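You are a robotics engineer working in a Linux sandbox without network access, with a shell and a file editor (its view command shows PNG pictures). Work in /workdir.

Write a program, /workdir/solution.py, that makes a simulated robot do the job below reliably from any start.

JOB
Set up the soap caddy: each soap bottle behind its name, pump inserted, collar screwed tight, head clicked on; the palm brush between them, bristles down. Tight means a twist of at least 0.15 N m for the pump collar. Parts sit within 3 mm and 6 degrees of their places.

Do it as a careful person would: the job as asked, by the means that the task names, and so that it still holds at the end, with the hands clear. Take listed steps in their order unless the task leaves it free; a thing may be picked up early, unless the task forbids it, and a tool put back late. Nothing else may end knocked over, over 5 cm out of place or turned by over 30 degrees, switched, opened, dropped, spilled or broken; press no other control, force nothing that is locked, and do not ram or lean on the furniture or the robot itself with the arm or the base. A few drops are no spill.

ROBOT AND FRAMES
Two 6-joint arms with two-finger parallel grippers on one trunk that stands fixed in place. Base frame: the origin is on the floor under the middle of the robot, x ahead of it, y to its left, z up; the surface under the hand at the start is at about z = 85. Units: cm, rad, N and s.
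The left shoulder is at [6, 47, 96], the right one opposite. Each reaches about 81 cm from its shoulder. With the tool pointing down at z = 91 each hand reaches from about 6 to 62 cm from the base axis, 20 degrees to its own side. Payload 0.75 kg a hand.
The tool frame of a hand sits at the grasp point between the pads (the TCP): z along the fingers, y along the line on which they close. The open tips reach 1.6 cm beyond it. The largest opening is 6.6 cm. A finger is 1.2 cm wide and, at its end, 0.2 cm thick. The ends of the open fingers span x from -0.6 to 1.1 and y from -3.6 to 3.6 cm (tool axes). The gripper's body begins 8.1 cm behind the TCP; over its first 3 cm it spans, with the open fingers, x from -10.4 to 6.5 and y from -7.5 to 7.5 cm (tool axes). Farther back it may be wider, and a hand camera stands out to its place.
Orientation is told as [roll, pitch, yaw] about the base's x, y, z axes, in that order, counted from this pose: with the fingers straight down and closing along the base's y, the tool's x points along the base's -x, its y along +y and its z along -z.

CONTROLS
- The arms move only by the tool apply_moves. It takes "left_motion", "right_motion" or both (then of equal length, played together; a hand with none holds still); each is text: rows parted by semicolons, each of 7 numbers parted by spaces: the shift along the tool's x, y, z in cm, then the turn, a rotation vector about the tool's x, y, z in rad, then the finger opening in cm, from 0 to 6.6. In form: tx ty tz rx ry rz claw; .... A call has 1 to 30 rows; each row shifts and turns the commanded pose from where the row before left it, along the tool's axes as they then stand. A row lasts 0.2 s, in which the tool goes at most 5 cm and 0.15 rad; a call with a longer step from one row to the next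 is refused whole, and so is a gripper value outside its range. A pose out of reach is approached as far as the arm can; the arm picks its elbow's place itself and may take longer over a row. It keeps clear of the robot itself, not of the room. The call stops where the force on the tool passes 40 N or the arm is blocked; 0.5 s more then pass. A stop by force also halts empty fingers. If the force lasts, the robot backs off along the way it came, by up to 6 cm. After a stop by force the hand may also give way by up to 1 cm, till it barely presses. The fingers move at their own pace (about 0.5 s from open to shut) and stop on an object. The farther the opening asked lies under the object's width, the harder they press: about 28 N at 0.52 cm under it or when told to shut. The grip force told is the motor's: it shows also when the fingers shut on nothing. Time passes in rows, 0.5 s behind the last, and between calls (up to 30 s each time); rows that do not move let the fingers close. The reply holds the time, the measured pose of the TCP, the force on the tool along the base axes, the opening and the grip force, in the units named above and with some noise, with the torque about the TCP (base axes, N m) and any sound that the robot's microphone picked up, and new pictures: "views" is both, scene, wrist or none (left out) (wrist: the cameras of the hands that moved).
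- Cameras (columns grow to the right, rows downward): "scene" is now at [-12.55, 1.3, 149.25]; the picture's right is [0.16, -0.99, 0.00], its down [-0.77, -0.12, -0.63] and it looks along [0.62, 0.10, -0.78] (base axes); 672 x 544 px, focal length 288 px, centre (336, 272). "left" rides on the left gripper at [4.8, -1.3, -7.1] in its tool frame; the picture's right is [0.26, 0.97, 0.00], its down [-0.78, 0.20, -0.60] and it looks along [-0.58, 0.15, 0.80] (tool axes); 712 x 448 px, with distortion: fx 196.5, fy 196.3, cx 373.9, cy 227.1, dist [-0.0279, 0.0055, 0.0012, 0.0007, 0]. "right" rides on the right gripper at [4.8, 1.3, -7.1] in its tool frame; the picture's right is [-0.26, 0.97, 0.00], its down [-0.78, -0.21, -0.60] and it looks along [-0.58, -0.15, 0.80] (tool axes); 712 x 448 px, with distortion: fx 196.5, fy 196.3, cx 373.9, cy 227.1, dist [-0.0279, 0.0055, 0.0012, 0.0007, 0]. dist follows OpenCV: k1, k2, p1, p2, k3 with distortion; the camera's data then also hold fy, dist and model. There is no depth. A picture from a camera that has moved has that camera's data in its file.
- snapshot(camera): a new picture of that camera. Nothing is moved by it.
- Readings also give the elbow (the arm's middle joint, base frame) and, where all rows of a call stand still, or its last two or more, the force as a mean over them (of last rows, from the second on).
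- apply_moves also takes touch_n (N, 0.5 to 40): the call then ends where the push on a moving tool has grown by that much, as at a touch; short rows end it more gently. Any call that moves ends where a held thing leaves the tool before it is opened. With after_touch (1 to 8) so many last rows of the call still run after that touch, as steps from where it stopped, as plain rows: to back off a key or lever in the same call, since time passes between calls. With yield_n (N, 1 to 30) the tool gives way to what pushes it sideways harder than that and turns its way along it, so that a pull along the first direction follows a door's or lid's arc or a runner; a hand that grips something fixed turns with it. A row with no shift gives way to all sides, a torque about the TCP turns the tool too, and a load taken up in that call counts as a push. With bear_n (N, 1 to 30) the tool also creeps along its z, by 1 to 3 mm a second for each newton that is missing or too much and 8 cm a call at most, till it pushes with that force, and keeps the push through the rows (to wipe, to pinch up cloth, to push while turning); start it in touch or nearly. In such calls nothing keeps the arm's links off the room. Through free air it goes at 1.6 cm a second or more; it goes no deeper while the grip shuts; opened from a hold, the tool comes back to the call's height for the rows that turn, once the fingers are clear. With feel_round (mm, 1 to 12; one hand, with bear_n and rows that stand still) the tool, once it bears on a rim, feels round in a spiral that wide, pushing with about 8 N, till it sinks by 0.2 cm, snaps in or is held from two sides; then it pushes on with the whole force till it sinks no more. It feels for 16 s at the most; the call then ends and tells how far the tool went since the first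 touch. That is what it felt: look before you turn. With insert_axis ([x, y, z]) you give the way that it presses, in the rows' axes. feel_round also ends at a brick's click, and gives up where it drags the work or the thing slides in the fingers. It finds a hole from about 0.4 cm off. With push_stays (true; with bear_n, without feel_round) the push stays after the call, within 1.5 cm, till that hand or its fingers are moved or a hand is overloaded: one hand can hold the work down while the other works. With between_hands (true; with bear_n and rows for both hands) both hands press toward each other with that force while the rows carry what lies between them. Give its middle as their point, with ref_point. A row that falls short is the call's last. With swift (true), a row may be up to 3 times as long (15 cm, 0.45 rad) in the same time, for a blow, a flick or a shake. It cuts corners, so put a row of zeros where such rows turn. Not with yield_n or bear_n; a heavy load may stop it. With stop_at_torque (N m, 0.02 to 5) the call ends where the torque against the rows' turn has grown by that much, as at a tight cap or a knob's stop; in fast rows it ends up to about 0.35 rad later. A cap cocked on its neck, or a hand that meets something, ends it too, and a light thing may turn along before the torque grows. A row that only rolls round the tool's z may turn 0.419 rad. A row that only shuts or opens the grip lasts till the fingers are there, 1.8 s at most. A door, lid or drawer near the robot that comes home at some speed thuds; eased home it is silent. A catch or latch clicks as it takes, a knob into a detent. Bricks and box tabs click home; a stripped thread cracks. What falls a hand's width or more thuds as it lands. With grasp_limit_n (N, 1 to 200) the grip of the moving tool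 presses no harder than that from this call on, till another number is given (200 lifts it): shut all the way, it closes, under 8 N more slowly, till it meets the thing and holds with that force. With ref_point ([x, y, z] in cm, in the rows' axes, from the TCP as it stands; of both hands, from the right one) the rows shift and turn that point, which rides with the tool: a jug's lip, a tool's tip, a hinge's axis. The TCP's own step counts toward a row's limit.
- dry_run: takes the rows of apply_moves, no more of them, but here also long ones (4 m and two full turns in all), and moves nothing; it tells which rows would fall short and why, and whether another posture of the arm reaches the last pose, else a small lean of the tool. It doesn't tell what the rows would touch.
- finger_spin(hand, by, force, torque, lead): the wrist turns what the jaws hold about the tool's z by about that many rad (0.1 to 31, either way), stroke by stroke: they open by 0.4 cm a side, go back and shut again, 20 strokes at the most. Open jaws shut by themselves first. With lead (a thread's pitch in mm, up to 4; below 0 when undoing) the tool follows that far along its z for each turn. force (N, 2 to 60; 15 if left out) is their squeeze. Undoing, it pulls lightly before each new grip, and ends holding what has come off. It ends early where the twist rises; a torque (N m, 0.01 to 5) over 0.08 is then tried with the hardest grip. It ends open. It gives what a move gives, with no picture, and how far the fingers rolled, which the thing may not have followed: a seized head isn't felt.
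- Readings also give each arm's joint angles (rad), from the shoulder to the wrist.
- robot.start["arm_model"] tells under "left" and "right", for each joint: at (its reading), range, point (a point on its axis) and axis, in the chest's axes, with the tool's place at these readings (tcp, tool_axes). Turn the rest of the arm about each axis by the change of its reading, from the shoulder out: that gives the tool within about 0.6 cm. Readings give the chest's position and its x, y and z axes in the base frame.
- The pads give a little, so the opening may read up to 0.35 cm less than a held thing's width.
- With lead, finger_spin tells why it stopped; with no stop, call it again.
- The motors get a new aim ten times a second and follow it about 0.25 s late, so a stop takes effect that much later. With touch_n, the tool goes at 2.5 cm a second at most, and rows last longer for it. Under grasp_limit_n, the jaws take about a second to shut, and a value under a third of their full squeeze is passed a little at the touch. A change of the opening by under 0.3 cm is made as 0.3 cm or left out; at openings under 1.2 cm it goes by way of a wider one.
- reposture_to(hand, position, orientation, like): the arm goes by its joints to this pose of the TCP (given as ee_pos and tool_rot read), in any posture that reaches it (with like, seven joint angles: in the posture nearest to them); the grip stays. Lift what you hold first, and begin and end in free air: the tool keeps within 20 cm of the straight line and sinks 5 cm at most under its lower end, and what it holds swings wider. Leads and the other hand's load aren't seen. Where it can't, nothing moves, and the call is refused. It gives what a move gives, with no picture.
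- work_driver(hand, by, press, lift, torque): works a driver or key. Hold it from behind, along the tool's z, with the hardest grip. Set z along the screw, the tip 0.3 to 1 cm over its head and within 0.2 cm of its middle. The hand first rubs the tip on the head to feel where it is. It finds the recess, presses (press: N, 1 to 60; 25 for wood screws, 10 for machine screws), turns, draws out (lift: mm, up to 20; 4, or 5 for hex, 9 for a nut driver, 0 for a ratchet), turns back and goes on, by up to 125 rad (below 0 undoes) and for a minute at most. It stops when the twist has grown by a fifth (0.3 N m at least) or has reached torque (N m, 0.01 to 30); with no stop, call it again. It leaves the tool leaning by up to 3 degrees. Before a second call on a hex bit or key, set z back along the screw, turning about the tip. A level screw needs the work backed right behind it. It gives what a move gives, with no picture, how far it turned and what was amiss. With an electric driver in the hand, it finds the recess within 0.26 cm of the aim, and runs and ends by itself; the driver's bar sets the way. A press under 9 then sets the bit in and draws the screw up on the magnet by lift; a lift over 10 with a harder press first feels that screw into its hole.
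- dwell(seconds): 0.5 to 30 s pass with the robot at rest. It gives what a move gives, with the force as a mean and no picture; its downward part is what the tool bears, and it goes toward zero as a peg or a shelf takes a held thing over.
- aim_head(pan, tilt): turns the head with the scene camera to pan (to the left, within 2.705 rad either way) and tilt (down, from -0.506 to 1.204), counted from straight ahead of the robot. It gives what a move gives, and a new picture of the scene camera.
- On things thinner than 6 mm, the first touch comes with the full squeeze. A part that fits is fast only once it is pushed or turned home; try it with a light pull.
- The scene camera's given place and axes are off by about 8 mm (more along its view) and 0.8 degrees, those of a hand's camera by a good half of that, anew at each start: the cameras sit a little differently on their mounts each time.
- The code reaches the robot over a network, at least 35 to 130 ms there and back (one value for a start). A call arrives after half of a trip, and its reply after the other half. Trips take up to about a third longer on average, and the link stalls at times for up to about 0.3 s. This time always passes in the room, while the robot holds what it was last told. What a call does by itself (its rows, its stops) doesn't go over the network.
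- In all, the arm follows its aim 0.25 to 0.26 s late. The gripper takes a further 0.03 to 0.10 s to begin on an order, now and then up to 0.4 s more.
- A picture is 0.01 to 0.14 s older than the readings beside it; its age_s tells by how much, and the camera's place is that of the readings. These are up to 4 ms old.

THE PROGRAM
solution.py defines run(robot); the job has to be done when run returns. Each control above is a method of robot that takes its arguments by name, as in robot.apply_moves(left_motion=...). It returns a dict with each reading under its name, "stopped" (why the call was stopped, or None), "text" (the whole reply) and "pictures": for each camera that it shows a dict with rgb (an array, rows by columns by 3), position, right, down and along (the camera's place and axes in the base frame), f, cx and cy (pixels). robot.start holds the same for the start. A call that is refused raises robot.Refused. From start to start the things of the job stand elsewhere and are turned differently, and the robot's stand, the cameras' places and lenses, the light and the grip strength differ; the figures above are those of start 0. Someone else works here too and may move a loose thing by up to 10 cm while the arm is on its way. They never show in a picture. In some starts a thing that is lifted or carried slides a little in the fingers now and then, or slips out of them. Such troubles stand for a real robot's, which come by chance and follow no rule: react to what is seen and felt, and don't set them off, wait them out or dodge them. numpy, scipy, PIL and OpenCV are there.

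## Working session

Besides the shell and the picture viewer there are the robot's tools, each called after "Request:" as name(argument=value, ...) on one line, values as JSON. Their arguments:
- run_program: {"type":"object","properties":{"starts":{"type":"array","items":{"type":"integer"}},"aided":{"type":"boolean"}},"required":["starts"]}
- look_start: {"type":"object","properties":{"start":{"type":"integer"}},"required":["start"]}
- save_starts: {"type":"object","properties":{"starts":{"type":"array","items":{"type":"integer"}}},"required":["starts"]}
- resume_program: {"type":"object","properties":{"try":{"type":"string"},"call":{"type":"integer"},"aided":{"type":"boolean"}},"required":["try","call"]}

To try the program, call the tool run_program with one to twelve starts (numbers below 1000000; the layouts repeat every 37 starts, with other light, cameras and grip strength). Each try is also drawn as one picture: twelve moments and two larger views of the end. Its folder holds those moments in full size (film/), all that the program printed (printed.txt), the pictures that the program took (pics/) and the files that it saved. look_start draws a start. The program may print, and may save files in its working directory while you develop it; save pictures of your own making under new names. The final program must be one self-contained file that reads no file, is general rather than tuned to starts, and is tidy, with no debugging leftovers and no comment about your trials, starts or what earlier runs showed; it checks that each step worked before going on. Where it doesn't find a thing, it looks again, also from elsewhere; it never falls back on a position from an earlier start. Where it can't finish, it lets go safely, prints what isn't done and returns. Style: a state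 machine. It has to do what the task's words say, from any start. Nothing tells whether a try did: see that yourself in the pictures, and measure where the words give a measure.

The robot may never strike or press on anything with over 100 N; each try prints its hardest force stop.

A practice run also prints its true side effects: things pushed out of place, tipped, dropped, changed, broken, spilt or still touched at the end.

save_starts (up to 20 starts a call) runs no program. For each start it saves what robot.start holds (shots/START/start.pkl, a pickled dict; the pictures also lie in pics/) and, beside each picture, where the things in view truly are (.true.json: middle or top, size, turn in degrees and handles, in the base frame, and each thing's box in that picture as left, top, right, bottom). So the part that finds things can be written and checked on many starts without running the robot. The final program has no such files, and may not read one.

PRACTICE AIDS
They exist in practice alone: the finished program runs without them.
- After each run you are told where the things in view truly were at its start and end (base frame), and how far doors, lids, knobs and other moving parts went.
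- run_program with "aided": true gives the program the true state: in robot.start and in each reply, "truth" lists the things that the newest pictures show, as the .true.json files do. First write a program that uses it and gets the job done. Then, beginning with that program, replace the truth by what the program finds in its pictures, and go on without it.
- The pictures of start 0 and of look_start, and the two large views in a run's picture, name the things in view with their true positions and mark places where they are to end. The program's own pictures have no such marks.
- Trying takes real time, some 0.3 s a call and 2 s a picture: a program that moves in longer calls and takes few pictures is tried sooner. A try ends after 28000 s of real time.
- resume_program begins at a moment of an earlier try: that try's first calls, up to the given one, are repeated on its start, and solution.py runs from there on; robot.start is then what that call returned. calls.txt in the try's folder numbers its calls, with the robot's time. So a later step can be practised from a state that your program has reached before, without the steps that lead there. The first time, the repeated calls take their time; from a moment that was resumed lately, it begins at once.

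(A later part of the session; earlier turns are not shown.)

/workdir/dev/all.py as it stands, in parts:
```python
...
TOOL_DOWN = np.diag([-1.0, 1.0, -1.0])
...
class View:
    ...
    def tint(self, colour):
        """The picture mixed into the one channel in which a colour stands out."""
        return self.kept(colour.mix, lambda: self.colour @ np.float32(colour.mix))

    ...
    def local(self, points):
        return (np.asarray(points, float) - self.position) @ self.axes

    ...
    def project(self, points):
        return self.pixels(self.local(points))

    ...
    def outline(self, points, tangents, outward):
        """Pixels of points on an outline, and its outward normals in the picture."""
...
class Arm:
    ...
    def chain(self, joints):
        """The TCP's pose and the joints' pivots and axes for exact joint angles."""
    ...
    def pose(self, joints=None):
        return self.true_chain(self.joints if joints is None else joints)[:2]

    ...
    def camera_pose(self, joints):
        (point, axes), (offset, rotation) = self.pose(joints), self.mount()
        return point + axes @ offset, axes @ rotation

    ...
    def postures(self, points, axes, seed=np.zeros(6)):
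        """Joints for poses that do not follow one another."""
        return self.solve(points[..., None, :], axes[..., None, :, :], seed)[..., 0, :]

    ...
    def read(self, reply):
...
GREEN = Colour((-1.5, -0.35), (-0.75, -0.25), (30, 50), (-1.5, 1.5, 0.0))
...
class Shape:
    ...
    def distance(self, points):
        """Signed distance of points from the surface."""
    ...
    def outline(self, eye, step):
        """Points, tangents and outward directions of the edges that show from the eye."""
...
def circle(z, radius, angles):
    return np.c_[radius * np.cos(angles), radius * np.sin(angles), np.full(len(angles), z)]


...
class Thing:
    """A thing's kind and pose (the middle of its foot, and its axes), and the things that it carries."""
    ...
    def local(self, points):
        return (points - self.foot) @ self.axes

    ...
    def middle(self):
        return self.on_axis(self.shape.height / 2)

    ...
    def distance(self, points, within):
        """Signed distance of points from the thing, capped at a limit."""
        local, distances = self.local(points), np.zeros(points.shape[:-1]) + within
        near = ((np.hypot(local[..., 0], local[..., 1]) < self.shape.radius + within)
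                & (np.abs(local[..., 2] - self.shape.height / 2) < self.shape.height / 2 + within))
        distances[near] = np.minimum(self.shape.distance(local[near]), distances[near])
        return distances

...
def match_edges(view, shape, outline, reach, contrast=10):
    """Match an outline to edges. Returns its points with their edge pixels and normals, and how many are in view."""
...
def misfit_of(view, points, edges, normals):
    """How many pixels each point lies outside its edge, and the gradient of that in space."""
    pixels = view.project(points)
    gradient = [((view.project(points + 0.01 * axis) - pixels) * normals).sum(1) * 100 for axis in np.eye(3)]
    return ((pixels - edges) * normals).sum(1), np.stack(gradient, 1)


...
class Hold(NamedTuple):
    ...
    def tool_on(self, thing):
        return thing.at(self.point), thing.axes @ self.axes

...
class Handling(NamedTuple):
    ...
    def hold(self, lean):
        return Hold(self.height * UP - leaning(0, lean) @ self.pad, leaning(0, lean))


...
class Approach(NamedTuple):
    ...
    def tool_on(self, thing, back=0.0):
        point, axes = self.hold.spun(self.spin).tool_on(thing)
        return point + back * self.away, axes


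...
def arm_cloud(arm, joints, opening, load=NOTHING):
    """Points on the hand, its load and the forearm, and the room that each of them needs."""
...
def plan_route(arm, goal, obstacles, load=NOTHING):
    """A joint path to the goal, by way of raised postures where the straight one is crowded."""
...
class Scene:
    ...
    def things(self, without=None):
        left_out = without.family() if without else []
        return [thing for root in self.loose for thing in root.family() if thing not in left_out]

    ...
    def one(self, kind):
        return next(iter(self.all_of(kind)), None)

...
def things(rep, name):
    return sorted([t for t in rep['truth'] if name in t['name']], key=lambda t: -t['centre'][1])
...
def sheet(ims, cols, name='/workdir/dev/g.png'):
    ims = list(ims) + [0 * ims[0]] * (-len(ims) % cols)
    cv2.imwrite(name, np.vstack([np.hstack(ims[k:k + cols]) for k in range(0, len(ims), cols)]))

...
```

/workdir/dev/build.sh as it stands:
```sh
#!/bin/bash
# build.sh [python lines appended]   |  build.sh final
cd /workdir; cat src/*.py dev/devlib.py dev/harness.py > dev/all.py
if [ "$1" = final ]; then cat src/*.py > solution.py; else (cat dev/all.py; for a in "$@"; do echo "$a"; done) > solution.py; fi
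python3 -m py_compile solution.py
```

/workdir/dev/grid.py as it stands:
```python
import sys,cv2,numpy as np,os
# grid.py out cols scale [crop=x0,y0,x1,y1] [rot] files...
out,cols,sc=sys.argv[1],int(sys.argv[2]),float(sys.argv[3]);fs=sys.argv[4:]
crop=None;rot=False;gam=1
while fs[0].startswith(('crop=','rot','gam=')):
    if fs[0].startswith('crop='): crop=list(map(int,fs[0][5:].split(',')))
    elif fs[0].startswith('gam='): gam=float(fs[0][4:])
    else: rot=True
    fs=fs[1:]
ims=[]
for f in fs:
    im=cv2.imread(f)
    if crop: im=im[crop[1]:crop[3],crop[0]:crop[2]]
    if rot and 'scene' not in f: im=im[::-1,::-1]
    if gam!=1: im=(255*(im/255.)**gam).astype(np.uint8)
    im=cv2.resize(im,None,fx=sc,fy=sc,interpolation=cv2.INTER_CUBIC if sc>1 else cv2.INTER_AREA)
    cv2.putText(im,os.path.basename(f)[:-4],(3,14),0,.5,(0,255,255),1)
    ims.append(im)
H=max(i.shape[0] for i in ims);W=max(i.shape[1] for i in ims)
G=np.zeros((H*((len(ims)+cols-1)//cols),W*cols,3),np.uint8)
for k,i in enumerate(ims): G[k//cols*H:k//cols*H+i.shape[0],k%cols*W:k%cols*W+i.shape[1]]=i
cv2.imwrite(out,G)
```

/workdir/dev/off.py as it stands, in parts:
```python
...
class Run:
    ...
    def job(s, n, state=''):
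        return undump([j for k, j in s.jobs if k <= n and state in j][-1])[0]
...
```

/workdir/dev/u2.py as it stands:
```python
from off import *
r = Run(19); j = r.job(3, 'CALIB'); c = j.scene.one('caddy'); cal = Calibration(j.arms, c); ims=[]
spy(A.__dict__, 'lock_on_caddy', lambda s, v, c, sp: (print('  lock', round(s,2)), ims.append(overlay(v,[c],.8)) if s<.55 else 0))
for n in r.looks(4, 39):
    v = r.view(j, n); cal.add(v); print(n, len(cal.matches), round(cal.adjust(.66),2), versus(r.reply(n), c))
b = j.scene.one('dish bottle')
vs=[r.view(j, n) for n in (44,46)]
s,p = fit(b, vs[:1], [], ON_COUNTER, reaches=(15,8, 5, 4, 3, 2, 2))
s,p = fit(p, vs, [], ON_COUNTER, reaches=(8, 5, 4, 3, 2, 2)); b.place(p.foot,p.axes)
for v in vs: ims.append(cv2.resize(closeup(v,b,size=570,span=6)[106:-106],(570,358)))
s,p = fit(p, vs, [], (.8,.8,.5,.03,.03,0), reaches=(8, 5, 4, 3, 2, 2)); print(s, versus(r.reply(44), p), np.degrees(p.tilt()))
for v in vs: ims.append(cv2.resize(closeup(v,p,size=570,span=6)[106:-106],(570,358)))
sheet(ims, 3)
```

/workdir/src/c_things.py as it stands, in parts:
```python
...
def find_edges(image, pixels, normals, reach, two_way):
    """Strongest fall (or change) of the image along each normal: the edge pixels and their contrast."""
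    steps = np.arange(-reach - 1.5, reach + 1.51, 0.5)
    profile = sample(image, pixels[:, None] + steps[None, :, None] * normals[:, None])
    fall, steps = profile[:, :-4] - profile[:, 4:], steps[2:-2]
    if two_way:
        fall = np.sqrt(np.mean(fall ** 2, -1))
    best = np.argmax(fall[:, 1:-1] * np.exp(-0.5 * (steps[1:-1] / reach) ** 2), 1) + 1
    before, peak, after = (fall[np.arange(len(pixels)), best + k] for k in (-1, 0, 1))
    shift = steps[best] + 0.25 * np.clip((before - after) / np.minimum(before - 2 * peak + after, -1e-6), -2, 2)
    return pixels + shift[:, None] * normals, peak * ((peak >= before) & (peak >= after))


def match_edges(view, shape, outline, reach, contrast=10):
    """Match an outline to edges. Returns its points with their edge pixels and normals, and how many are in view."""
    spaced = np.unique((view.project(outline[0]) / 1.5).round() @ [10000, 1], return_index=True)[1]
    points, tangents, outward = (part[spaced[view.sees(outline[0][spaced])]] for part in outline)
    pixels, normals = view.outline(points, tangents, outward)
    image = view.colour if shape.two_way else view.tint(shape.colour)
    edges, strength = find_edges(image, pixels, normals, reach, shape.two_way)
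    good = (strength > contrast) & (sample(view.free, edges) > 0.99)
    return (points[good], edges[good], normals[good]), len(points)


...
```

```bash
cd /workdir && cat >> dev/u2.py <<'EOF'
ims=[]
for v in vs:
    m, n = match_edges(v, p.shape, p.outline(v), 3); mf = misfit_of(v, *m)[0]; print(n, len(mf), np.c_[p.local(m[0])[:,2], mf].round(1).tolist())
    t = v.tint(GREEN); c = v.project(p.middle()).astype(int); im = np.clip(t*2,0,255).astype(np.uint8)[c[1]-90:c[1]+90, c[0]-70:c[0]+70]
    im = cv2.cvtColor(cv2.resize(im,None,fx=4,fy=4,interpolation=cv2.INTER_NEAREST),cv2.COLOR_GRAY2BGR)
    for q in v.project(p.outline(v)[0]): cv2.circle(im, tuple(((q-c+[70,90]+.5)*4).astype(int)), 1, (0,0,255), -1)
    for q in m[1]: cv2.circle(im, tuple(((q-c+[70,90]+.5)*4).astype(int)), 1, (0,255,0), -1)
    ims.append(im)
sheet(ims,2)
EOF
cd dev; python3 u2.py | tail -2
```

```text
93 59 [[0.2, -1.0], [0.2, -1.2], [3.6, 1.1], [4.2, 0.7], [4.9, 0.2], [5.5, -0.1], [6.5, -0.3], [7.1, -0.4], [7.5, -0.4], [7.8, -0.4], [8.1, -0.4], [8.3, -0.5], [0.2, -0.9], [8.3, -0.5], [0.1, -0.6], [8.3, -0.2], [0.2, -0.4], [8.5, -0.5], [9.1, -0.2], [0.1, -0.4], [9.3, -0.4], [0.1, -0.2], [9.2, -0.2], [0.1, -0.2], [0.2, -0.2], [9.2, -0.0], [0.2, -0.4], [9.2, -0.1], [9.2, -0.4], [0.1, -1.0], [9.2, -0.1], [3.6, 1.7], [4.5, 1.2], [5.8, 0.4], [6.2, 0.2], [7.1, 0.0], [8.1, -0.0], [9.3, 0.5], [9.2, -0.1], [8.3, -0.2], [9.3, -0.2], [8.3, -0.1], [11.5, 2.1], [9.3, -0.3], [8.3, -0.4], [11.5, 2.2], [8.3, -0.5], [9.3, -0.0], [8.5, -0.5], [8.8, -0.5], [9.1, -0.4], [9.2, 0.4], [9.2, 0.5], [9.3, 0.6], [9.3, 0.5], [9.3, 1.2], [9.3, 0.7], [9.3, 1.0], [9.2, 1.0]]
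111 75 [[8.3, -0.4], [8.5, -0.7], [8.8, -0.5], [9.1, 0.1], [9.2, 0.4], [7.8, -0.1], [8.1, -0.1], [9.3, 0.1], [9.2, -0.7], [7.1, 0.1], [7.5, -0.1], [9.2, -1.2], [5.2, -0.6], [5.8, -1.4], [4.5, 1.7], [4.9, 1.2], [1.0, -0.1], [1.3, -0.0], [1.6, -0.0], [1.9, -0.3], [0.3, -0.1], [0.6, -0.1], [11.5, 0.9], [0.2, 0.3], [10.9, -0.2], [11.2, 0.5], [0.2, 0.2], [0.1, 0.1], [0.2, 0.0], [11.6, -0.3], [0.2, -0.1], [0.1, -0.1], [11.6, -0.2], [0.1, 0.0], [0.1, -0.1], [11.6, -0.3], [0.2, -0.1], [11.6, -0.2], [11.6, -0.2], [0.2, -0.1], [11.6, -0.4], [11.6, -0.4], [0.1, -0.2], [11.6, -0.4], [0.1, -0.1], [11.5, 0.1], [0.1, -0.1], [10.9, -0.5], [0.1, -0.2], [0.1, -0.2], [0.2, -0.4], [0.2, -0.2], [0.2, -0.2], [0.2, -0.0], [0.2, -0.2], [0.3, -0.1], [0.6, -0.1], [1.0, -0.0], [1.3, -0.1], [1.9, -0.3], [2.3, -0.3], [2.9, -0.1], [3.2, -0.1], [3.9, -0.4], [4.2, -0.4], [4.5, -0.4], [5.8, -0.4], [6.2, -0.4], [6.5, -0.5], [9.1, -1.0], [7.1, -0.2], [7.5, -0.5], [7.8, -0.5], [8.1, -0.6], [8.3, -0.7]]
```

View /workdir/dev/g.png

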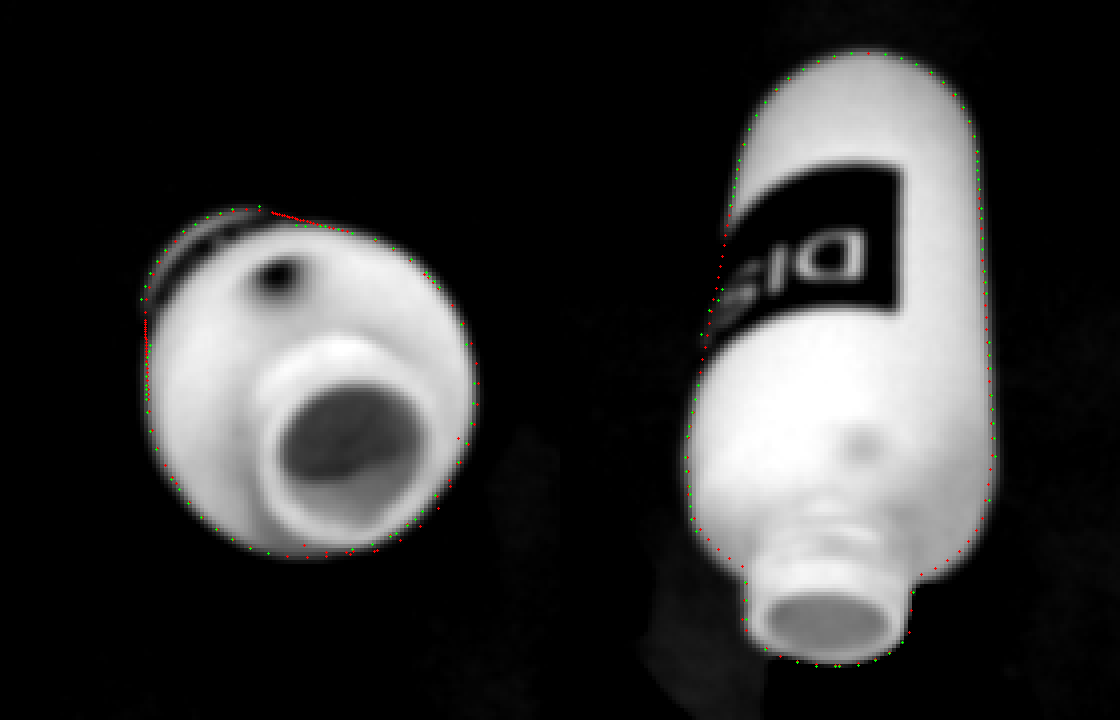

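```bash
cd /workdir && python3 - <<'EOF'
p='/workdir/src/c_things.py'; s=open(p).read()
old=s[s.index("    best = np.argmax(fall[:, 1:-1]"):s.index("def match_edges")]
s=s.replace(old,'''    peaks = fall[:, 1:-1] * (fall[:, 1:-1] >= np.maximum(fall[:, :-2], fall[:, 2:]))
    rows, best = np.arange(len(pixels)), np.argmax(peaks * np.exp(-0.5 * (steps[1:-1] / reach) ** 2), 1)
    before, peak, after = (fall[rows, best + k] for k in range(3))
    shift = steps[best + 1] + 0.25 * np.clip((before - after) / np.minimum(before - 2 * peak + after, -1e-6), -2, 2)
    return pixels + shift[:, None] * normals, peaks[rows, best]


''')
open(p,'w').write(s)
EOF
bash dev/build.sh "STOP = lambda job, st: sum(job.setbacks.values()) >= 1"; cd dev; python3 u2.py | tail -24 | cut -c1-100
```

```text
16 4 0.99 caddy:-3.0,2.1,0.0 y1
  lock 0.91
18 5 0.83 caddy:-2.8,2.0,0.0 y1
  lock 0.75
20 6 0.85 caddy:-2.7,2.1,0.0 y1
  lock 0.95
24 7 0.85 caddy:-3.7,0.7,0.0 y1
  lock 0.87
26 8 0.85 caddy:-5.2,3.9,0.0 y1
  lock 0.97
28 9 0.85 caddy:-6.2,3.2,0.0 y0
  lock 0.43
30 9 0.85 caddy:-6.2,3.2,0.0 y0
  lock 0.98
32 10 0.85 caddy:-1.6,4.2,0.0 y1
  lock 0.95
34 11 0.85 caddy:-1.9,4.1,0.0 y1
  lock 0.98
36 12 0.85 caddy:-1.6,3.8,0.0 y1
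  lock 0.99
38 13 0.85 caddy:-1.6,3.8,0.0 y1
0.801980198019802 dish bottle:-2.2,1.7,0.7 0.506855714956118
91 88 [[0.1, -1.0], [0.2, -1.2], [0.2, -1.2], [0.6, 3.1], [1.3, 2.8], [2.3, 2.1], [2.9, 1.8], [3.6, 
111 107 [[8.3, -0.3], [8.5, -0.7], [8.8, -0.5], [9.1, 0.2], [9.2, 0.3], [7.8, -0.1], [8.1, -0.2], [9
```

Request:
run_program(starts=[1], aided=true)

```text
start 1: the program ran to its end; ended at 275 s after 159 calls; force stops 1, the hardest at 46 N; side effects: sc collar1 is still touched; picture: runs/020_start1/film.png
truly, at the start (base frame, cm): soap caddy middle [43.2, 7.5, 86.5], turned -87.0 degrees; dish soap bottle middle [32.6, 29.3, 90.8], turned -65.0 degrees; pump insert middle [43.7, -14.6, 91.9], turned -74.0 degrees; hand soap bottle middle [42.7, 28.0, 90.8], turned 165.0 degrees; pump insert middle [45.2, -20.0, 91.9], turned -74.0 degrees; palm brush middle [31.7, -11.2, 88.7], turned -87.0 degrees; pump collar middle [34.9, 12.5, 85.9], turned 97.0 degrees; pump head middle [31.8, 7.5, 86.1], turned -93.0 degrees; pump collar middle [32.7, 17.9, 85.9], turned -94.0 degrees; pump head middle [31.8, 1.6, 86.1], turned -60.0 degrees; pump stand middle [44.4, -17.3, 89.7], turned -74.0 degrees; scrubbing brush middle [60.7, 28.1, 89.2], turned -20.0 degrees
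truly, at the end (base frame, cm): soap caddy middle [41.3, 10.4, 86.8], turned -103.0 degrees; dish soap bottle middle [43.1, 18.8, 92.1], turned -93.0 degrees; pump insert middle [43.2, 19.6, 95.4], turned -89.0 degrees; hand soap bottle middle [42.7, 28.0, 90.8], turned 165.0 degrees; pump insert middle [45.2, -20.1, 91.9], turned -74.0 degrees; palm brush middle [31.7, -11.2, 88.7], turned -87.0 degrees; pump collar middle [34.9, 12.5, 85.9], turned 97.0 degrees; pump head middle [31.8, 7.5, 86.1], turned -93.0 degrees; pump collar middle [43.3, 20.1, 98.1], turned -106.0 degrees; pump head middle [31.8, 1.6, 86.1], turned -60.0 degrees; scrubbing brush middle [60.7, 28.1, 89.2], turned -20.0 degrees; dish cloth middle [66.2, 1.8, 85.3], its own corners [[52.5, 14.0, 85.5], [53.8, -10.9, 85.3], [78.8, -10.0, 85.5], [77.7, 15.0, 85.4]], 100% lying open; sink stopper middle [59.0, 40.0, 86.9], turned -90.0 degrees; pump stand middle [44.5, -17.5, 89.7], turned -74.0 degrees; rice cooker heat dial middle [73.3, -16.0, 90.2], turned to 210.0 degrees (shut 210.0, open 0.0)
truly, parts that move: rice cooker heat dial turns from 210 (shut) to 0 (open) degrees: 210 at the start, 210 to 210 on the way, 210 at the end; left store cupboard door turns from 0 (shut) to 108 (open) degrees: 0 at the start, 0 to 0 on the way, 0 at the end
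Setback in BRACE: stopped in row 3 (right hand): the force on the tool passed its limit at 46 N (the readings are from after the stop); the commanded pose is now the measured one
```

```bash
cd /workdir && cut -c1-260 runs/020_start1/log.txt
```

```text
[0] FIND_CADDY  t=0.0 cpu=0
  [3] stock caddy:-13.0,-4.6,0.0 y2 stand:-17.8,2.4,0.0 y-6 insert:-20.9,1.8,0.0 insert:-15.6,3.0,0.0 dish bottle:-11.6,-8.0,0.0 hand bottle:-7.9,-3.7,0.0 brush:-10.4,1.3,0.0 collar:-15.2,-4.2,0.0 collar:-11.4,-8.4,0.0 head:-9.5,-3.4,0.0 y3 head:-12.4,-0.8,0.0
[3] CALIBRATE  t=7.0 cpu=4
  [5] cal left 1 caddy:-7.8,5.9,0.0 y1
  [7] cal left 2 caddy:-8.6,5.5,0.0 y1
  [9] cal left 3 caddy:-2.5,2.0,0.0 y1
  [11] cal left 4 caddy:-1.3,-0.4,0.0 y1
  [13] cal left 5 caddy:-2.2,2.3,0.0 y1
  [15] cal left 6 caddy:-2.6,2.5,0.0 y1
  [18] cal left 7 caddy:-2.3,2.4,0.0 y1
  [20] cal left 8 caddy:-2.3,2.3,0.0 y1
  [22] cal left 9 caddy:-2.4,2.4,0.0 y1
  [26] cal right 10 caddy:-6.4,3.0,0.0 y1
  [28] cal right 10 caddy:-6.4,3.0,0.0 y1
  [30] cal right 11 caddy:-2.9,4.3,0.0 y1
  [33] cal right 12 caddy:-4.1,4.2,0.0 y1
  [35] cal right 13 caddy:-1.9,5.4,0.0 y1
  [37] cal right 14 caddy:-0.8,4.4,0.0 y1
  [39] cal right 15 caddy:-0.6,4.2,0.0 y1
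  [41] cal right 16 caddy:-0.3,4.4,0.0 y1
  [43] cal right 17 caddy:-0.3,4.4,0.0 y1
  [45] stock caddy:-0.3,4.4,0.0 y1 stand:3.1,7.6,0.0 y4 insert:4.7,8.3,0.0 insert:0.6,6.9,0.0 dish bottle:-2.5,0.2,0.0 hand bottle:1.0,4.5,0.0 brush:7.7,6.2,0.0 collar:-2.0,0.5,0.0 collar:-1.3,0.2,0.0 head:4.4,5.6,0.0 y3 head:1.5,3.8,0.0 y10
[45] READ_NAMES  t=None cpu=9
  [45] names 0.288
  [45] names 0.344
  [45] names 0.0
  [45] names 0.34
  [45] names 0.0
  [45] names 0.204
  [45] names 0.285
  [45] names 0.0
  [45] names 0.0
  [45] names 0.0
  [45] names 0.266
  [45] names 0.281
  [45] names 0.0
  [45] names 0.284
  [45] names 0.313
  [45] names 0.334
  [45] names 0.234
[45] SURVEY  t=None cpu=9
  [46] stock caddy:-0.3,4.4,0.0 y1 stand:3.1,7.6,0.0 y4 insert:4.7,8.3,0.0 insert:0.6,6.9,0.0 dish bottle:-2.5,0.2,0.0 hand bottle:1.0,4.5,0.0 brush:7.7,6.2,0.0 collar:-2.0,0.5,0.0 collar:-1.3,0.2,0.0 head:4.4,5.6,0.0 y3 head:1.5,3.8,0.0 y10
[46] CHOOSE  t=None cpu=10
[46] PLAN seat the dish bottle t=None cpu=10
[46] PICK seat the dish bottle t=None cpu=10
  [48]    fit 0.96 1 dish bottle:-3.5,3.3,0.1
  [48] locate True 1 dish bottle:-3.5,3.3,0.1
  [50]    fit 0.87 2 dish bottle:-3.4,3.3,0.0
  [50] locate True 2 dish bottle:-3.4,3.3,0.0
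  [53]    fit 0.83 3 dish bottle:-3.4,3.3,0.0
  [53] locate True 3 dish bottle:-3.4,3.3,0.0
  [55] grip left 0 5.08
  [56]    fit 0.76 1 dish bottle:-3.4,3.0,-0.3
[57] CARRY seat the dish bottle t=126.1 cpu=10
  [59]    fit 0.72 1 dish bottle:-2.2,4.7,1.3
  [59] hold 5.08 0.76 dish bottle:-2.3,4.7,1.4 tilt 0.8
  [59]    fit 1.0 1 caddy:-0.7,4.6,0.4 y1
  [59] locate True 1 caddy:-0.7,4.6,0.4 y1
[59] SEAT seat the dish bottle t=129.2 cpu=10
  [61]    fit 0.73 1 dish bottle:-2.0,4.9,0.9
  [61] hold 5.08 0.76 dish bottle:-2.1,4.9,1.1 tilt 0.3
  [61]    fit 0.95 1 caddy:-0.8,4.8,0.4 y1
  [61] refine caddy:-0.8,4.8,0.4 y1
  [69] lower 0.01 xy [ 0.206 -0.063] F [-5.   3.4 13.4]
[69] LET_GO seat the dish bottle t=140.1 cpu=11
  [71] grip left 6.6 6.59
  [73]    fit 0.74 1 dish bottle:-0.9,4.5,-0.2
[74] SURVEY seat the dish bottle t=145.7 cpu=11
  [76] stock caddy:-0.8,4.8,0.4 y1 dish bottle:-1.1,4.6,0.4 stand:3.1,7.6,0.0 y4 insert:4.7,8.3,0.0 insert:0.6,6.9,0.0 hand bottle:1.0,4.5,0.0 brush:7.7,6.2,0.0 collar:-2.0,0.5,0.0 collar:-1.3,0.2,0.0 head:4.4,5.6,0.0 y3 head:1.5,3.8,0.0 y10
[76] CHOOSE seat the dish bottle t=None cpu=11
[76] PLAN seat the insert of the dish bottle t=None cpu=11
[76] PICK seat the insert of the dish bottle t=None cpu=11
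  [78]    fit 0.45 1 stand:3.0,7.4,-0.0 y1
  [78]    fit 0.73 1 insert:1.6,4.8,0.6
  [78] locate True 1 stand:3.0,7.4,-0.0 y1 insert:1.6,4.8,0.6
  [80]    fit 0.59 2 stand:2.1,5.0,1.2 y0
  [80]    fit 0.67 2 insert:1.2,3.6,1.2
  [80] locate True 2 stand:2.1,5.0,1.2 y0 insert:1.2,3.6,1.2
  [83]    fit 0.43 3 stand:1.7,3.7,1.5 y-0
  [83]    fit 0.77 3 insert:1.2,3.5,1.0
  [83] locate True 3 stand:1.7,3.7,1.5 y-0 insert:1.2,3.5,1.0
  [85] grip right 0 0.95
  [86]    fit 0.7 1 insert:1.9,4.5,1.4
[87] CARRY seat the insert of the dish bottle t=170.3 cpu=12
  [89]    fit 0.8 1 insert:-1.7,5.2,2.6 t10
  [89] hold 0.95 0.7 insert:-1.7,5.2,2.7 t10 tilt 9.4
  [89]    fit 0.0 1 caddy:-0.8,4.8,0.4 y1
  [89]    fit 0.77 1 dish bottle:-1.8,6.8,0.9
  [89] locate True 1 caddy:-0.8,4.8,0.4 y1 dish bottle:-1.8,6.8,0.9
  [91]    fit 0.77 1 insert:-3.6,3.9,3.5 t17
  [91] hold 0.95 0.7 insert:-3.6,3.9,3.5 t17 tilt 17.1
  [91]    fit 0.0 2 caddy:-0.8,4.8,0.4 y1
  [91]    fit 0.75 2 dish bottle:-2.0,5.6,1.3
  [91] locate True 2 caddy:-0.8,4.8,0.4 y1 dish bottle:-2.0,5.6,1.3
[91] SEAT seat the insert of the dish bottle t=176.6 cpu=13
  [93]    fit 0.81 1 insert:-2.6,4.8,0.5
  [93] hold 0.95 0.7 insert:-2.7,4.8,0.5 tilt 0.5
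  [93]    fit 0.0 1 dish bottle:-2.0,5.6,1.3
  [93] refine dish bottle:-2.0,5.6,1.3
  [112] lower -0.11 xy [-0.098  0.321] F [-1.1 -4.2  5.3]
[112] LET_GO seat the insert of the dish bottle t=202.5 cpu=13
  [114] grip right 3.2 3.24
  [116]    fit 0.83 1 insert:-0.6,5.5,0.3
[117] SURVEY seat the insert of the dish bottle t=208.2 cpu=13
  [120] stock caddy:-0.8,4.8,0.4 y1 dish bottle:-3.0,5.6,1.3 insert:-2.0,6.6,1.3 stand:0.7,5.7,1.5 y-0 insert:1.4,4.7,1.5 hand bottle:1.0,4.5,0.0 brush:7.7,6.2,0.0 collar:-2.0,0.5,0.0 collar:-1.3,0.2,0.0 head:4.4,5.6,0.0 y3 head:1.5,3.8,0.0 y10
[120] CHOOSE seat the insert of the dish bottle t=None cpu=13
[120] PLAN seat the collar of the dish bottle t=None cpu=14
[120] PICK seat the collar of the dish bottle t=None cpu=15
  [122]    fit 0.96 1 collar:-1.7,2.1,0.3
  [122] locate True 1 collar:-1.7,2.1,0.3
  [124]    fit 0.94 2 collar:-1.4,2.7,-0.6
  [124] locate True 2 collar:-1.4,2.7,-0.6
  [127]    fit 0.95 3 collar:-1.3,2.9,-0.8
  [127] locate True 3 collar:-1.3,2.9,-0.8
  [129] grip left 0 3.32
  [130]    fit 1.0 1 collar:-2.0,3.2,-0.4
[131] CARRY seat the collar of the dish bottle t=232.0 cpu=15
  [133]    fit 0.89 1 collar:-3.3,4.9,8.7 t18
  [133] hold 3.32 1.0 collar:-3.2,4.9,8.7 t18 tilt 17.7
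  [133]    fit 1.0 1 caddy:-0.3,4.6,0.6 y1
  [133]    fit 1.0 1 dish bottle:-2.0,4.6,1.5
  [133]    fit 0.92 1 insert:-1.3,4.7,1.4
  [133] locate True 1 caddy:-0.3,4.6,0.6 y1 dish bottle:-2.0,4.6,1.5 insert:-1.3,4.7,1.4
  [135]    fit 0.58 1 collar:-3.8,4.7,0.8
  [135]    fit 0.58 1 collar:-3.6,4.5,1.1
  [135]    fit 0.56 1 collar:-3.1,4.3,0.8
  [135]    fit 0.58 1 collar:-4.1,4.7,1.5
  [135]    fit 0.29 1 collar:-3.0,4.3,0.4
  [135]    fit 0.43 1 collar:-2.5,4.0,0.9
  [135]    fit 0.58 1 collar:-3.4,4.4,0.8
  [135]    fit 0.28 1 collar:-4.7,5.3,-8.2
  [135]    fit 0.24 1 collar:-3.8,4.6,-9.7
  [135]    fit 0.3 1 collar:-5.5,5.7,-8.0
  [135] hold 3.32 1.0 collar:-3.7,4.7,0.8 tilt 0.5
  [135]    fit 0.99 2 caddy:-0.6,4.4,0.2 y1
  [135]    fit 0.98 2 dish bottle:-2.1,4.6,1.0
  [135]    fit 0.87 2 insert:-1.5,4.5,-0.1
  [135] locate True 2 caddy:-0.6,4.4,0.2 y1 dish bottle:-2.1,4.6,1.0 insert:-1.5,4.5,-0.1
[135] SEAT seat the collar of the dish bottle t=238.3 cpu=15
  [137]    fit 0.56 1 collar:-3.6,4.4,0.8
  [137]    fit 0.56 1 collar:-3.3,4.2,1.2
  [137]    fit 0.56 1 collar:-2.8,4.0,0.9
  [137]    fit 0.56 1 collar:-3.8,4.4,1.5
  [137]    fit 0.45 1 collar:-3.0,4.0,1.3
  [137]    fit 0.43 1 collar:-2.3,3.7,1.1
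  [137]    fit 0.56 1 collar:-3.1,4.1,0.7
  [137]    fit 0.3 1 collar:-4.4,4.9,-8.2
  [137]    fit 0.33 1 collar:-3.3,4.0,-9.8
  [137]    fit 0.3 1 collar:-5.2,5.4,-8.0
  [137] hold 3.32 1.0 collar:-3.6,4.3,0.8 tilt 0.4
  [137]    fit 0.95 1 insert:-1.4,4.4,-0.1
  [137] refine insert:-1.4,4.4,-0.1
  [146] lower 0.05 xy [0.199 0.009] F [-2.3  1.8 13.3]
[146] LET_GO seat the collar of the dish bottle t=251.6 cpu=15
  [148] grip left 5.0 5.02
  [150]    fit 0.81 1 collar:-3.0,5.6,1.2
[151] SURVEY seat the collar of the dish bottle t=257.4 cpu=15
  [153] stock caddy:-0.6,4.4,0.2 y1 dish bottle:-2.1,5.6,1.0 insert:-2.4,4.4,-0.1 collar:-2.4,4.5,-0.1 stand:0.7,5.7,1.5 y-0 insert:1.4,4.7,1.5 hand bottle:1.0,4.5,0.0 brush:7.7,6.2,0.0 collar:-1.3,0.2,0.0 head:4.4,5.6,0.0 y3 head:1.5,3.8,0.0 y10
[153] CHOOSE seat the collar of the dish bottle t=None cpu=16
[153] BRACE tighten the collar of the dish bottle t=None cpu=17
  [155]    fit 0.0 1 caddy:-0.6,4.4,0.2 y1
  [155]    fit 0.9 1 dish bottle:-1.0,5.7,1.5
  [155] locate True 1 caddy:-0.6,4.4,0.2 y1 dish bottle:-1.0,5.7,1.5
  SETBACK stopped in row 3 (right hand): the force on the tool passed its limit at 46 N (the readings are from after the stop); the commanded pose is now the measured one ['brace:1718', 'settle:381', 'follow:367', 'send:334']
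[159] RECOVER tighten the collar of the dish bottle t=274.6 cpu=17
end [159] t=274.6 cpu=17
```

View /workdir/runs/020_start1/film.png

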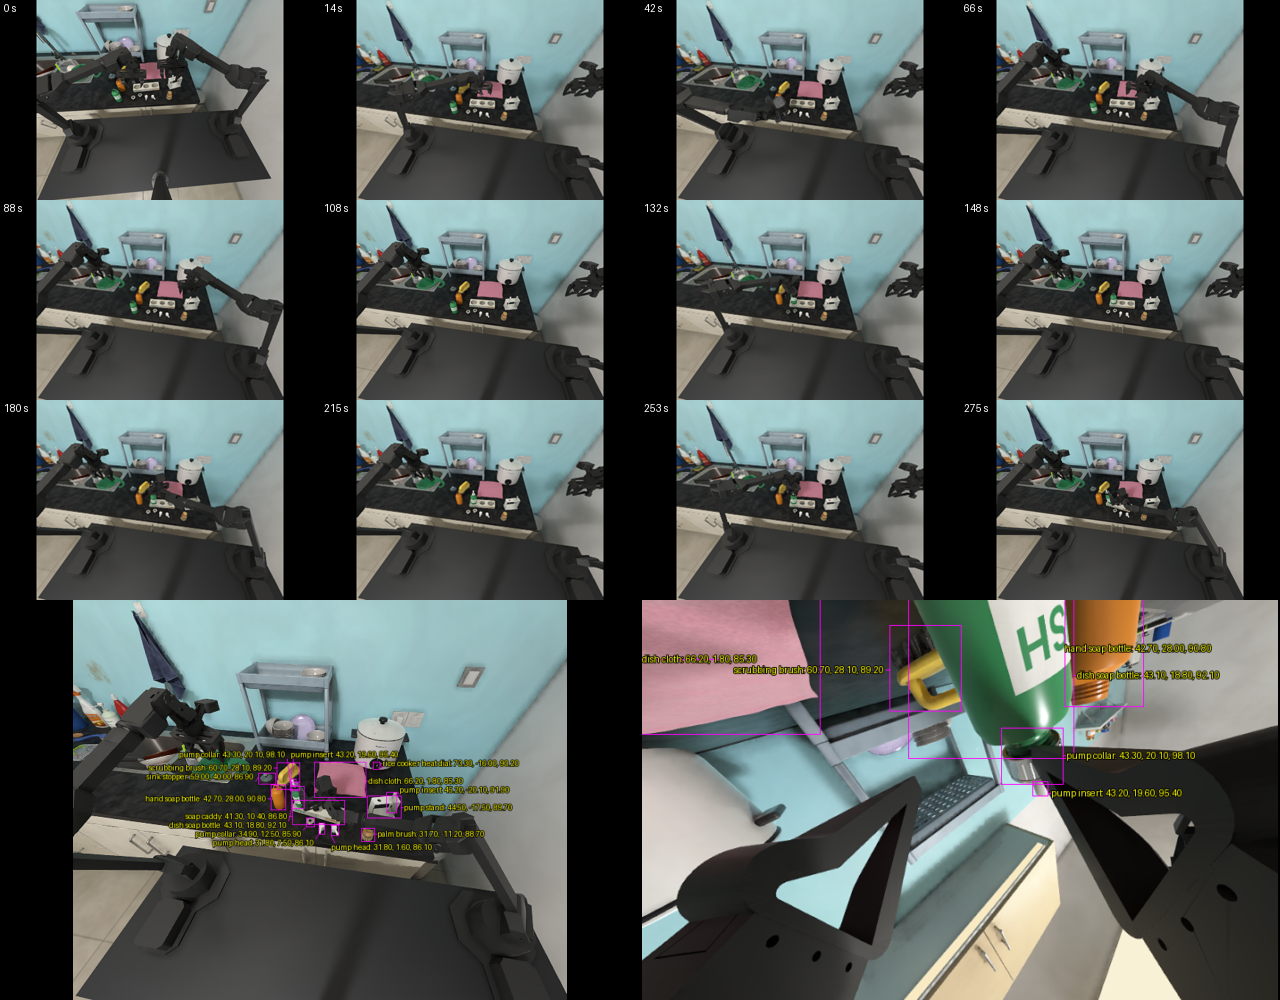

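```bash
cd /workdir && cat > dev/u3.py <<'EOF'
from off import *
r = Run(20); j = r.job(153, 'BRACE'); b = j.twist.brace; a = b.arm
print(j.twist.cost, b.cost, a.name, np.degrees(np.arccos(-b.hold.axes[2,2])), np.degrees(b.spin), j.twist.turner.cost, np.degrees([j.twist.turner.spin, j.twist.last_spin]), np.degrees(np.arccos(-j.twist.turner.hold.axes[2,2])))
c = j.scene.one('caddy'); bot = j.scene.one('dish bottle'); print(c.foot, bot.foot, b.tool_on(Thing(bot.kind, bot.foot))[0])
for n in range(154,160):
    rep = r.by[n][3]; a.read(rep); p, ax = a.pose(); cloud, needs = arm_cloud(a, a.joints, 6.6)
    d = c.distance(cloud, 5.); k = np.argmin(d)
    print(n, p.round(2), a.force, a.torque, a.joints.round(2), 'caddy gap', d.min().round(2), ((cloud[k]-p)@ax).round(1), 'cam', a.camera_pose(a.joints)[0].round(1), len(r.by[n][2]['right_motion'].split(';')))
EOF
cd dev; python3 u3.py; ls ../runs/020_start1/film; python3 grid.py g.png 2 3 crop=200,150,420,290 ../runs/020_start1/film/1[01]*
```

```text
4.842903707708345 0.5261466869920572 right 80.21409131831524 45.62695211662696 4.316757020716288 [ -70.889 -140.889] 45.836623610465864
[43.14   7.94  85.019] [42.604 15.458 85.895] [42.508 15.36  93.574]
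154 [ 43.92   3.68 102.14] [-2.3 -2.5  0.7] [-0.05  0.02  0.02] [ 0.93  0.41  1.56  0.29  0.02 -0.27] caddy gap 5.0 [-0.3 -3.3  1.6] cam [ 37.4  -1.9 100.9] 23
155 [ 43.92   3.7  102.14] [-2.21 -1.96  0.06] [-0.09  0.01  0.03] [ 0.93  0.41  1.56  0.29  0.02 -0.27] caddy gap 5.0 [-0.4 -3.3  1.6] cam [ 37.4  -1.9 100.9] 1
156 [43.9  15.42 97.74] [-2.5 -6.6 14.2] [0.33 0.27 0.2 ] [ 1.12  0.86  1.11  0.87 -0.4  -0.84] caddy gap 3.94 [ 6.5 -2.5 -6.9] cam [37.3 11.1 94.1] 16
157 [43.43 15.41 97.66] [ 0.5 -1.9 26.6] [0.81 0.47 0.13] [ 1.12  0.85  1.13  0.82 -0.41 -0.79] caddy gap 3.81 [ 6.5 -2.5 -6.9] cam [36.9 11.  94. ] 6
158 [43.12 15.47 97.59] [ 0.5 -2.1 39.2] [1.32 0.58 0.04] [ 1.12  0.85  1.14  0.82 -0.42 -0.79] caddy gap 3.75 [ 6.5 -2.5 -6.9] cam [36.6 11.1 93.9] 6
159 [43.17 15.36 97.64] [-0.9 -3.3 -0.8] [ 0.04 -0.06  0.02] [ 1.12  0.85  1.14  0.82 -0.41 -0.78] caddy gap 3.79 [ 6.5 -2.5 -6.9] cam [36.6 11.  94. ] 5
00_0s.png
01_14s.png
02_42s.png
03_66s.png
04_88s.png
05_108s.png
06_132s.png
07_148s.png
08_180s.png
09_215s.png
10_253s.png
11_275s.png
```

```bash
cd /workdir && cat >> dev/u3.py <<'EOF'
print(r.by[154][3]['text'][:900])
j = r.job(153, 'BRACE'); b = j.twist.brace; a = b.arm
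goal = a.postures(*b.tool_on(Thing(bot.kind, bot.foot), 7.0)); print(a.limits.T); print(a.joints); print(plan_route(a, goal, j.scene.things()))
EOF
cd dev; python3 u3.py | tail -52
```

```text
155 [ 43.92   3.7  102.14] [-2.21 -1.96  0.06] [-0.09  0.01  0.03] [ 0.93  0.41  1.56  0.29  0.02 -0.27] caddy gap 5.0 [-0.4 -3.3  1.6] cam [ 37.4  -1.9 100.9] 1
156 [43.9  15.42 97.74] [-2.5 -6.6 14.2] [0.33 0.27 0.2 ] [ 1.12  0.86  1.11  0.87 -0.4  -0.84] caddy gap 3.94 [ 6.5 -2.5 -6.9] cam [37.3 11.1 94.1] 16
157 [43.43 15.41 97.66] [ 0.5 -1.9 26.6] [0.81 0.47 0.13] [ 1.12  0.85  1.13  0.82 -0.41 -0.79] caddy gap 3.81 [ 6.5 -2.5 -6.9] cam [36.9 11.  94. ] 6
158 [43.12 15.47 97.59] [ 0.5 -2.1 39.2] [1.32 0.58 0.04] [ 1.12  0.85  1.14  0.82 -0.42 -0.79] caddy gap 3.75 [ 6.5 -2.5 -6.9] cam [36.6 11.1 93.9] 6
159 [43.17 15.36 97.64] [-0.9 -3.3 -0.8] [ 0.04 -0.06  0.02] [ 1.12  0.85  1.14  0.82 -0.41 -0.78] caddy gap 3.79 [ 6.5 -2.5 -6.9] cam [36.6 11.  94. ] 5
clock: 265.5
left_ee_pos: [33.37, 41.55, 116.17]
left_tool_rot: [-0.061, -0.312, -0.182]
left_wrist_force: [0.8, -1.0, 1.3]
left_ft_torque: [0.01, -0.04, 0.06]
left_finger_gap: 5.02
left_finger_force: 0.1
left_joint angles: [0.145, -0.417, 0.0, 1.672, 0.073, 1.578, -0.037]
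left_elbow: [-0.61, 47.97, 125.8]
right_ee_pos: [43.81, 3.82, 101.11]
right_tool_rot: [0.058, -1.148, 0.873]
right_wrist_force: [-2.3, -2.5, 0.7]
right_ft_torque: [-0.05, 0.02, 0.02]
right_finger_gap: 6.59
right_finger_force: 0.0
right_joint angles: [0.929, 0.414, 0.0, 1.56, 0.293, 0.021, -0.271]
right_elbow: [16.5, -32.99, 121.1]
right hand out of reach, approached as far as the arm can: row 18 (row 18: the arm can't take that pose from this posture; short by 2.1 cm and 0.035 rad)
right joints allow a turn about the tool's z of: [4.363, -4.712]
chest position: [0.0, -0.0, 96.01]
chest axes: [[1.0, 0.0, 0.0], [0.0, 1.0
[[-3.054 -1.815  0.035 -3.054 -1.833 -3.054]
 [ 3.054  1.222  3.107  3.054  2.199  3.054]]
[ 0.136 -0.435  1.702  0.005  1.616 -0.079]
[[ 0.182 -0.386  1.694  0.037  1.522 -0.104]
 [ 0.228 -0.338  1.686  0.069  1.428 -0.13 ]
 [ 0.275 -0.289  1.678  0.101  1.334 -0.155]
 [ 0.321 -0.241  1.67   0.133  1.241 -0.181]
 [ 0.367 -0.192  1.663  0.165  1.147 -0.206]
 [ 0.413 -0.144  1.655  0.197  1.053 -0.232]
 [ 0.459 -0.095  1.647  0.229  0.959 -0.257]
 [ 0.506 -0.047  1.639  0.262  0.865 -0.283]
 [ 0.552  0.002  1.631  0.294  0.771 -0.308]
 [ 0.598  0.05   1.623  0.326  0.677 -0.334]
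 [ 0.644  0.099  1.615  0.358  0.584 -0.359]
 [ 0.69   0.147  1.607  0.39   0.49  -0.385]
 [ 0.737  0.196  1.599  0.422  0.396 -0.41 ]
 [ 0.783  0.244  1.591  0.454  0.302 -0.436]
 [ 0.829  0.293  1.583  0.486  0.208 -0.461]
 [ 0.875  0.341  1.575  0.518  0.114 -0.487]
 [ 0.921  0.39   1.568  0.55   0.02  -0.512]
 [ 0.968  0.438  1.56   0.582 -0.073 -0.538]
 [ 1.014  0.487  1.552  0.614 -0.167 -0.563]
 [ 1.06   0.535  1.544  0.646 -0.261 -0.589]
 [ 1.106  0.584  1.536  0.678 -0.355 -0.614]
 [ 1.153  0.632  1.528  0.711 -0.449 -0.639]
 [ 1.199  0.681  1.52   0.743 -0.543 -0.665]]
```

```bash
cd /workdir && cat > dev/u4.py <<'EOF'
from off import *
r = Run(20); j = r.job(153, 'BRACE'); a = j.arms[1]
for n in (150,154,156):
    rep = r.by[n][3]; a.read(rep); p, ax = a.chain(a.joints)[:2]
    print(p, rep['right_ee_pos'], Rotation.from_matrix(ax @ TOOL_DOWN).as_euler('xyz'), rep['right_tool_rot'])
print(sorted({k for e in r.rec for k in e[3]}))
import re, collections
c = collections.Counter(re.sub(r'[-\d.]+','#',l)[:110] for e in r.rec[1:] for l in e[3]['text'].split('\n'))
for k,v in c.items(): print(v,k)
EOF
cd dev; python3 u4.py
```

```text
[ 32.241 -43.312 115.379] [32.27, -43.31, 115.37] [-0.016 -0.258  0.218] [-0.016, -0.258, 0.218]
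[ 43.81    3.813 101.112] [43.81, 3.82, 101.11] [ 0.055 -1.147  0.876] [0.058, -1.148, 0.873]
[43.563 16.13  96.993] [43.56, 16.13, 97.03] [-0.402 -1.437  1.215] [-0.398, -1.44, 1.209]
['arm_model', 'chest axes', 'chest position', 'clock', 'head pan, tilt', "left joints allow a turn about the tool's z of", 'left_ee_pos', 'left_elbow', 'left_finger_force', 'left_finger_gap', 'left_ft_torque', 'left_joint angles', 'left_mean force', 'left_tool_rot', 'left_wrist_force', 'pictures', 'right hand out of reach, approached as far as the arm can', "right joints allow a turn about the tool's z of", 'right_ee_pos', 'right_elbow', 'right_finger_force', 'right_finger_gap', 'right_ft_torque', 'right_joint angles', 'right_mean force', 'right_tool_rot', 'right_wrist_force', 'stopped', 'stopped in row 3 (right hand)', 'stops so far', 'taken', 'text', 'truth']
154 clock: #
154 left_ee_pos: [#, #, #]
154 left_tool_rot: [#, #, #]
154 left_wrist_force: [#, #, #]
154 left_ft_torque: [#, #, #]
154 left_finger_gap: #
154 left_finger_force: #
154 left_joint angles: [#, #, #, #, #, #, #]
154 left_elbow: [#, #, #]
154 right_ee_pos: [#, #, #]
154 right_tool_rot: [#, #, #]
154 right_wrist_force: [#, #, #]
154 right_ft_torque: [#, #, #]
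154 right_finger_gap: #
154 right_finger_force: #
154 right_joint angles: [#, #, #, #, #, #, #]
154 right_elbow: [#, #, #]
82 left joints allow a turn about the tool's z of: [#, #]
154 chest position: [#, #, #]
154 chest axes: [[#, #, #], [#, #, #], [#, #, #]]
154 head pan, tilt: [#, #]
71 right joints allow a turn about the tool's z of: [#, #]
48 left_mean force: [#, #, #]
48 right_mean force: [#, #, #]
5 taken
2 right hand out of reach, approached as far as the arm can: row # (row #: the arm can't take that pose from thi
1 stops so far: #, the hardest at # N
1 stopped in row # (right hand): the force on the tool passed its limit at # N (the readings are from after the 
```

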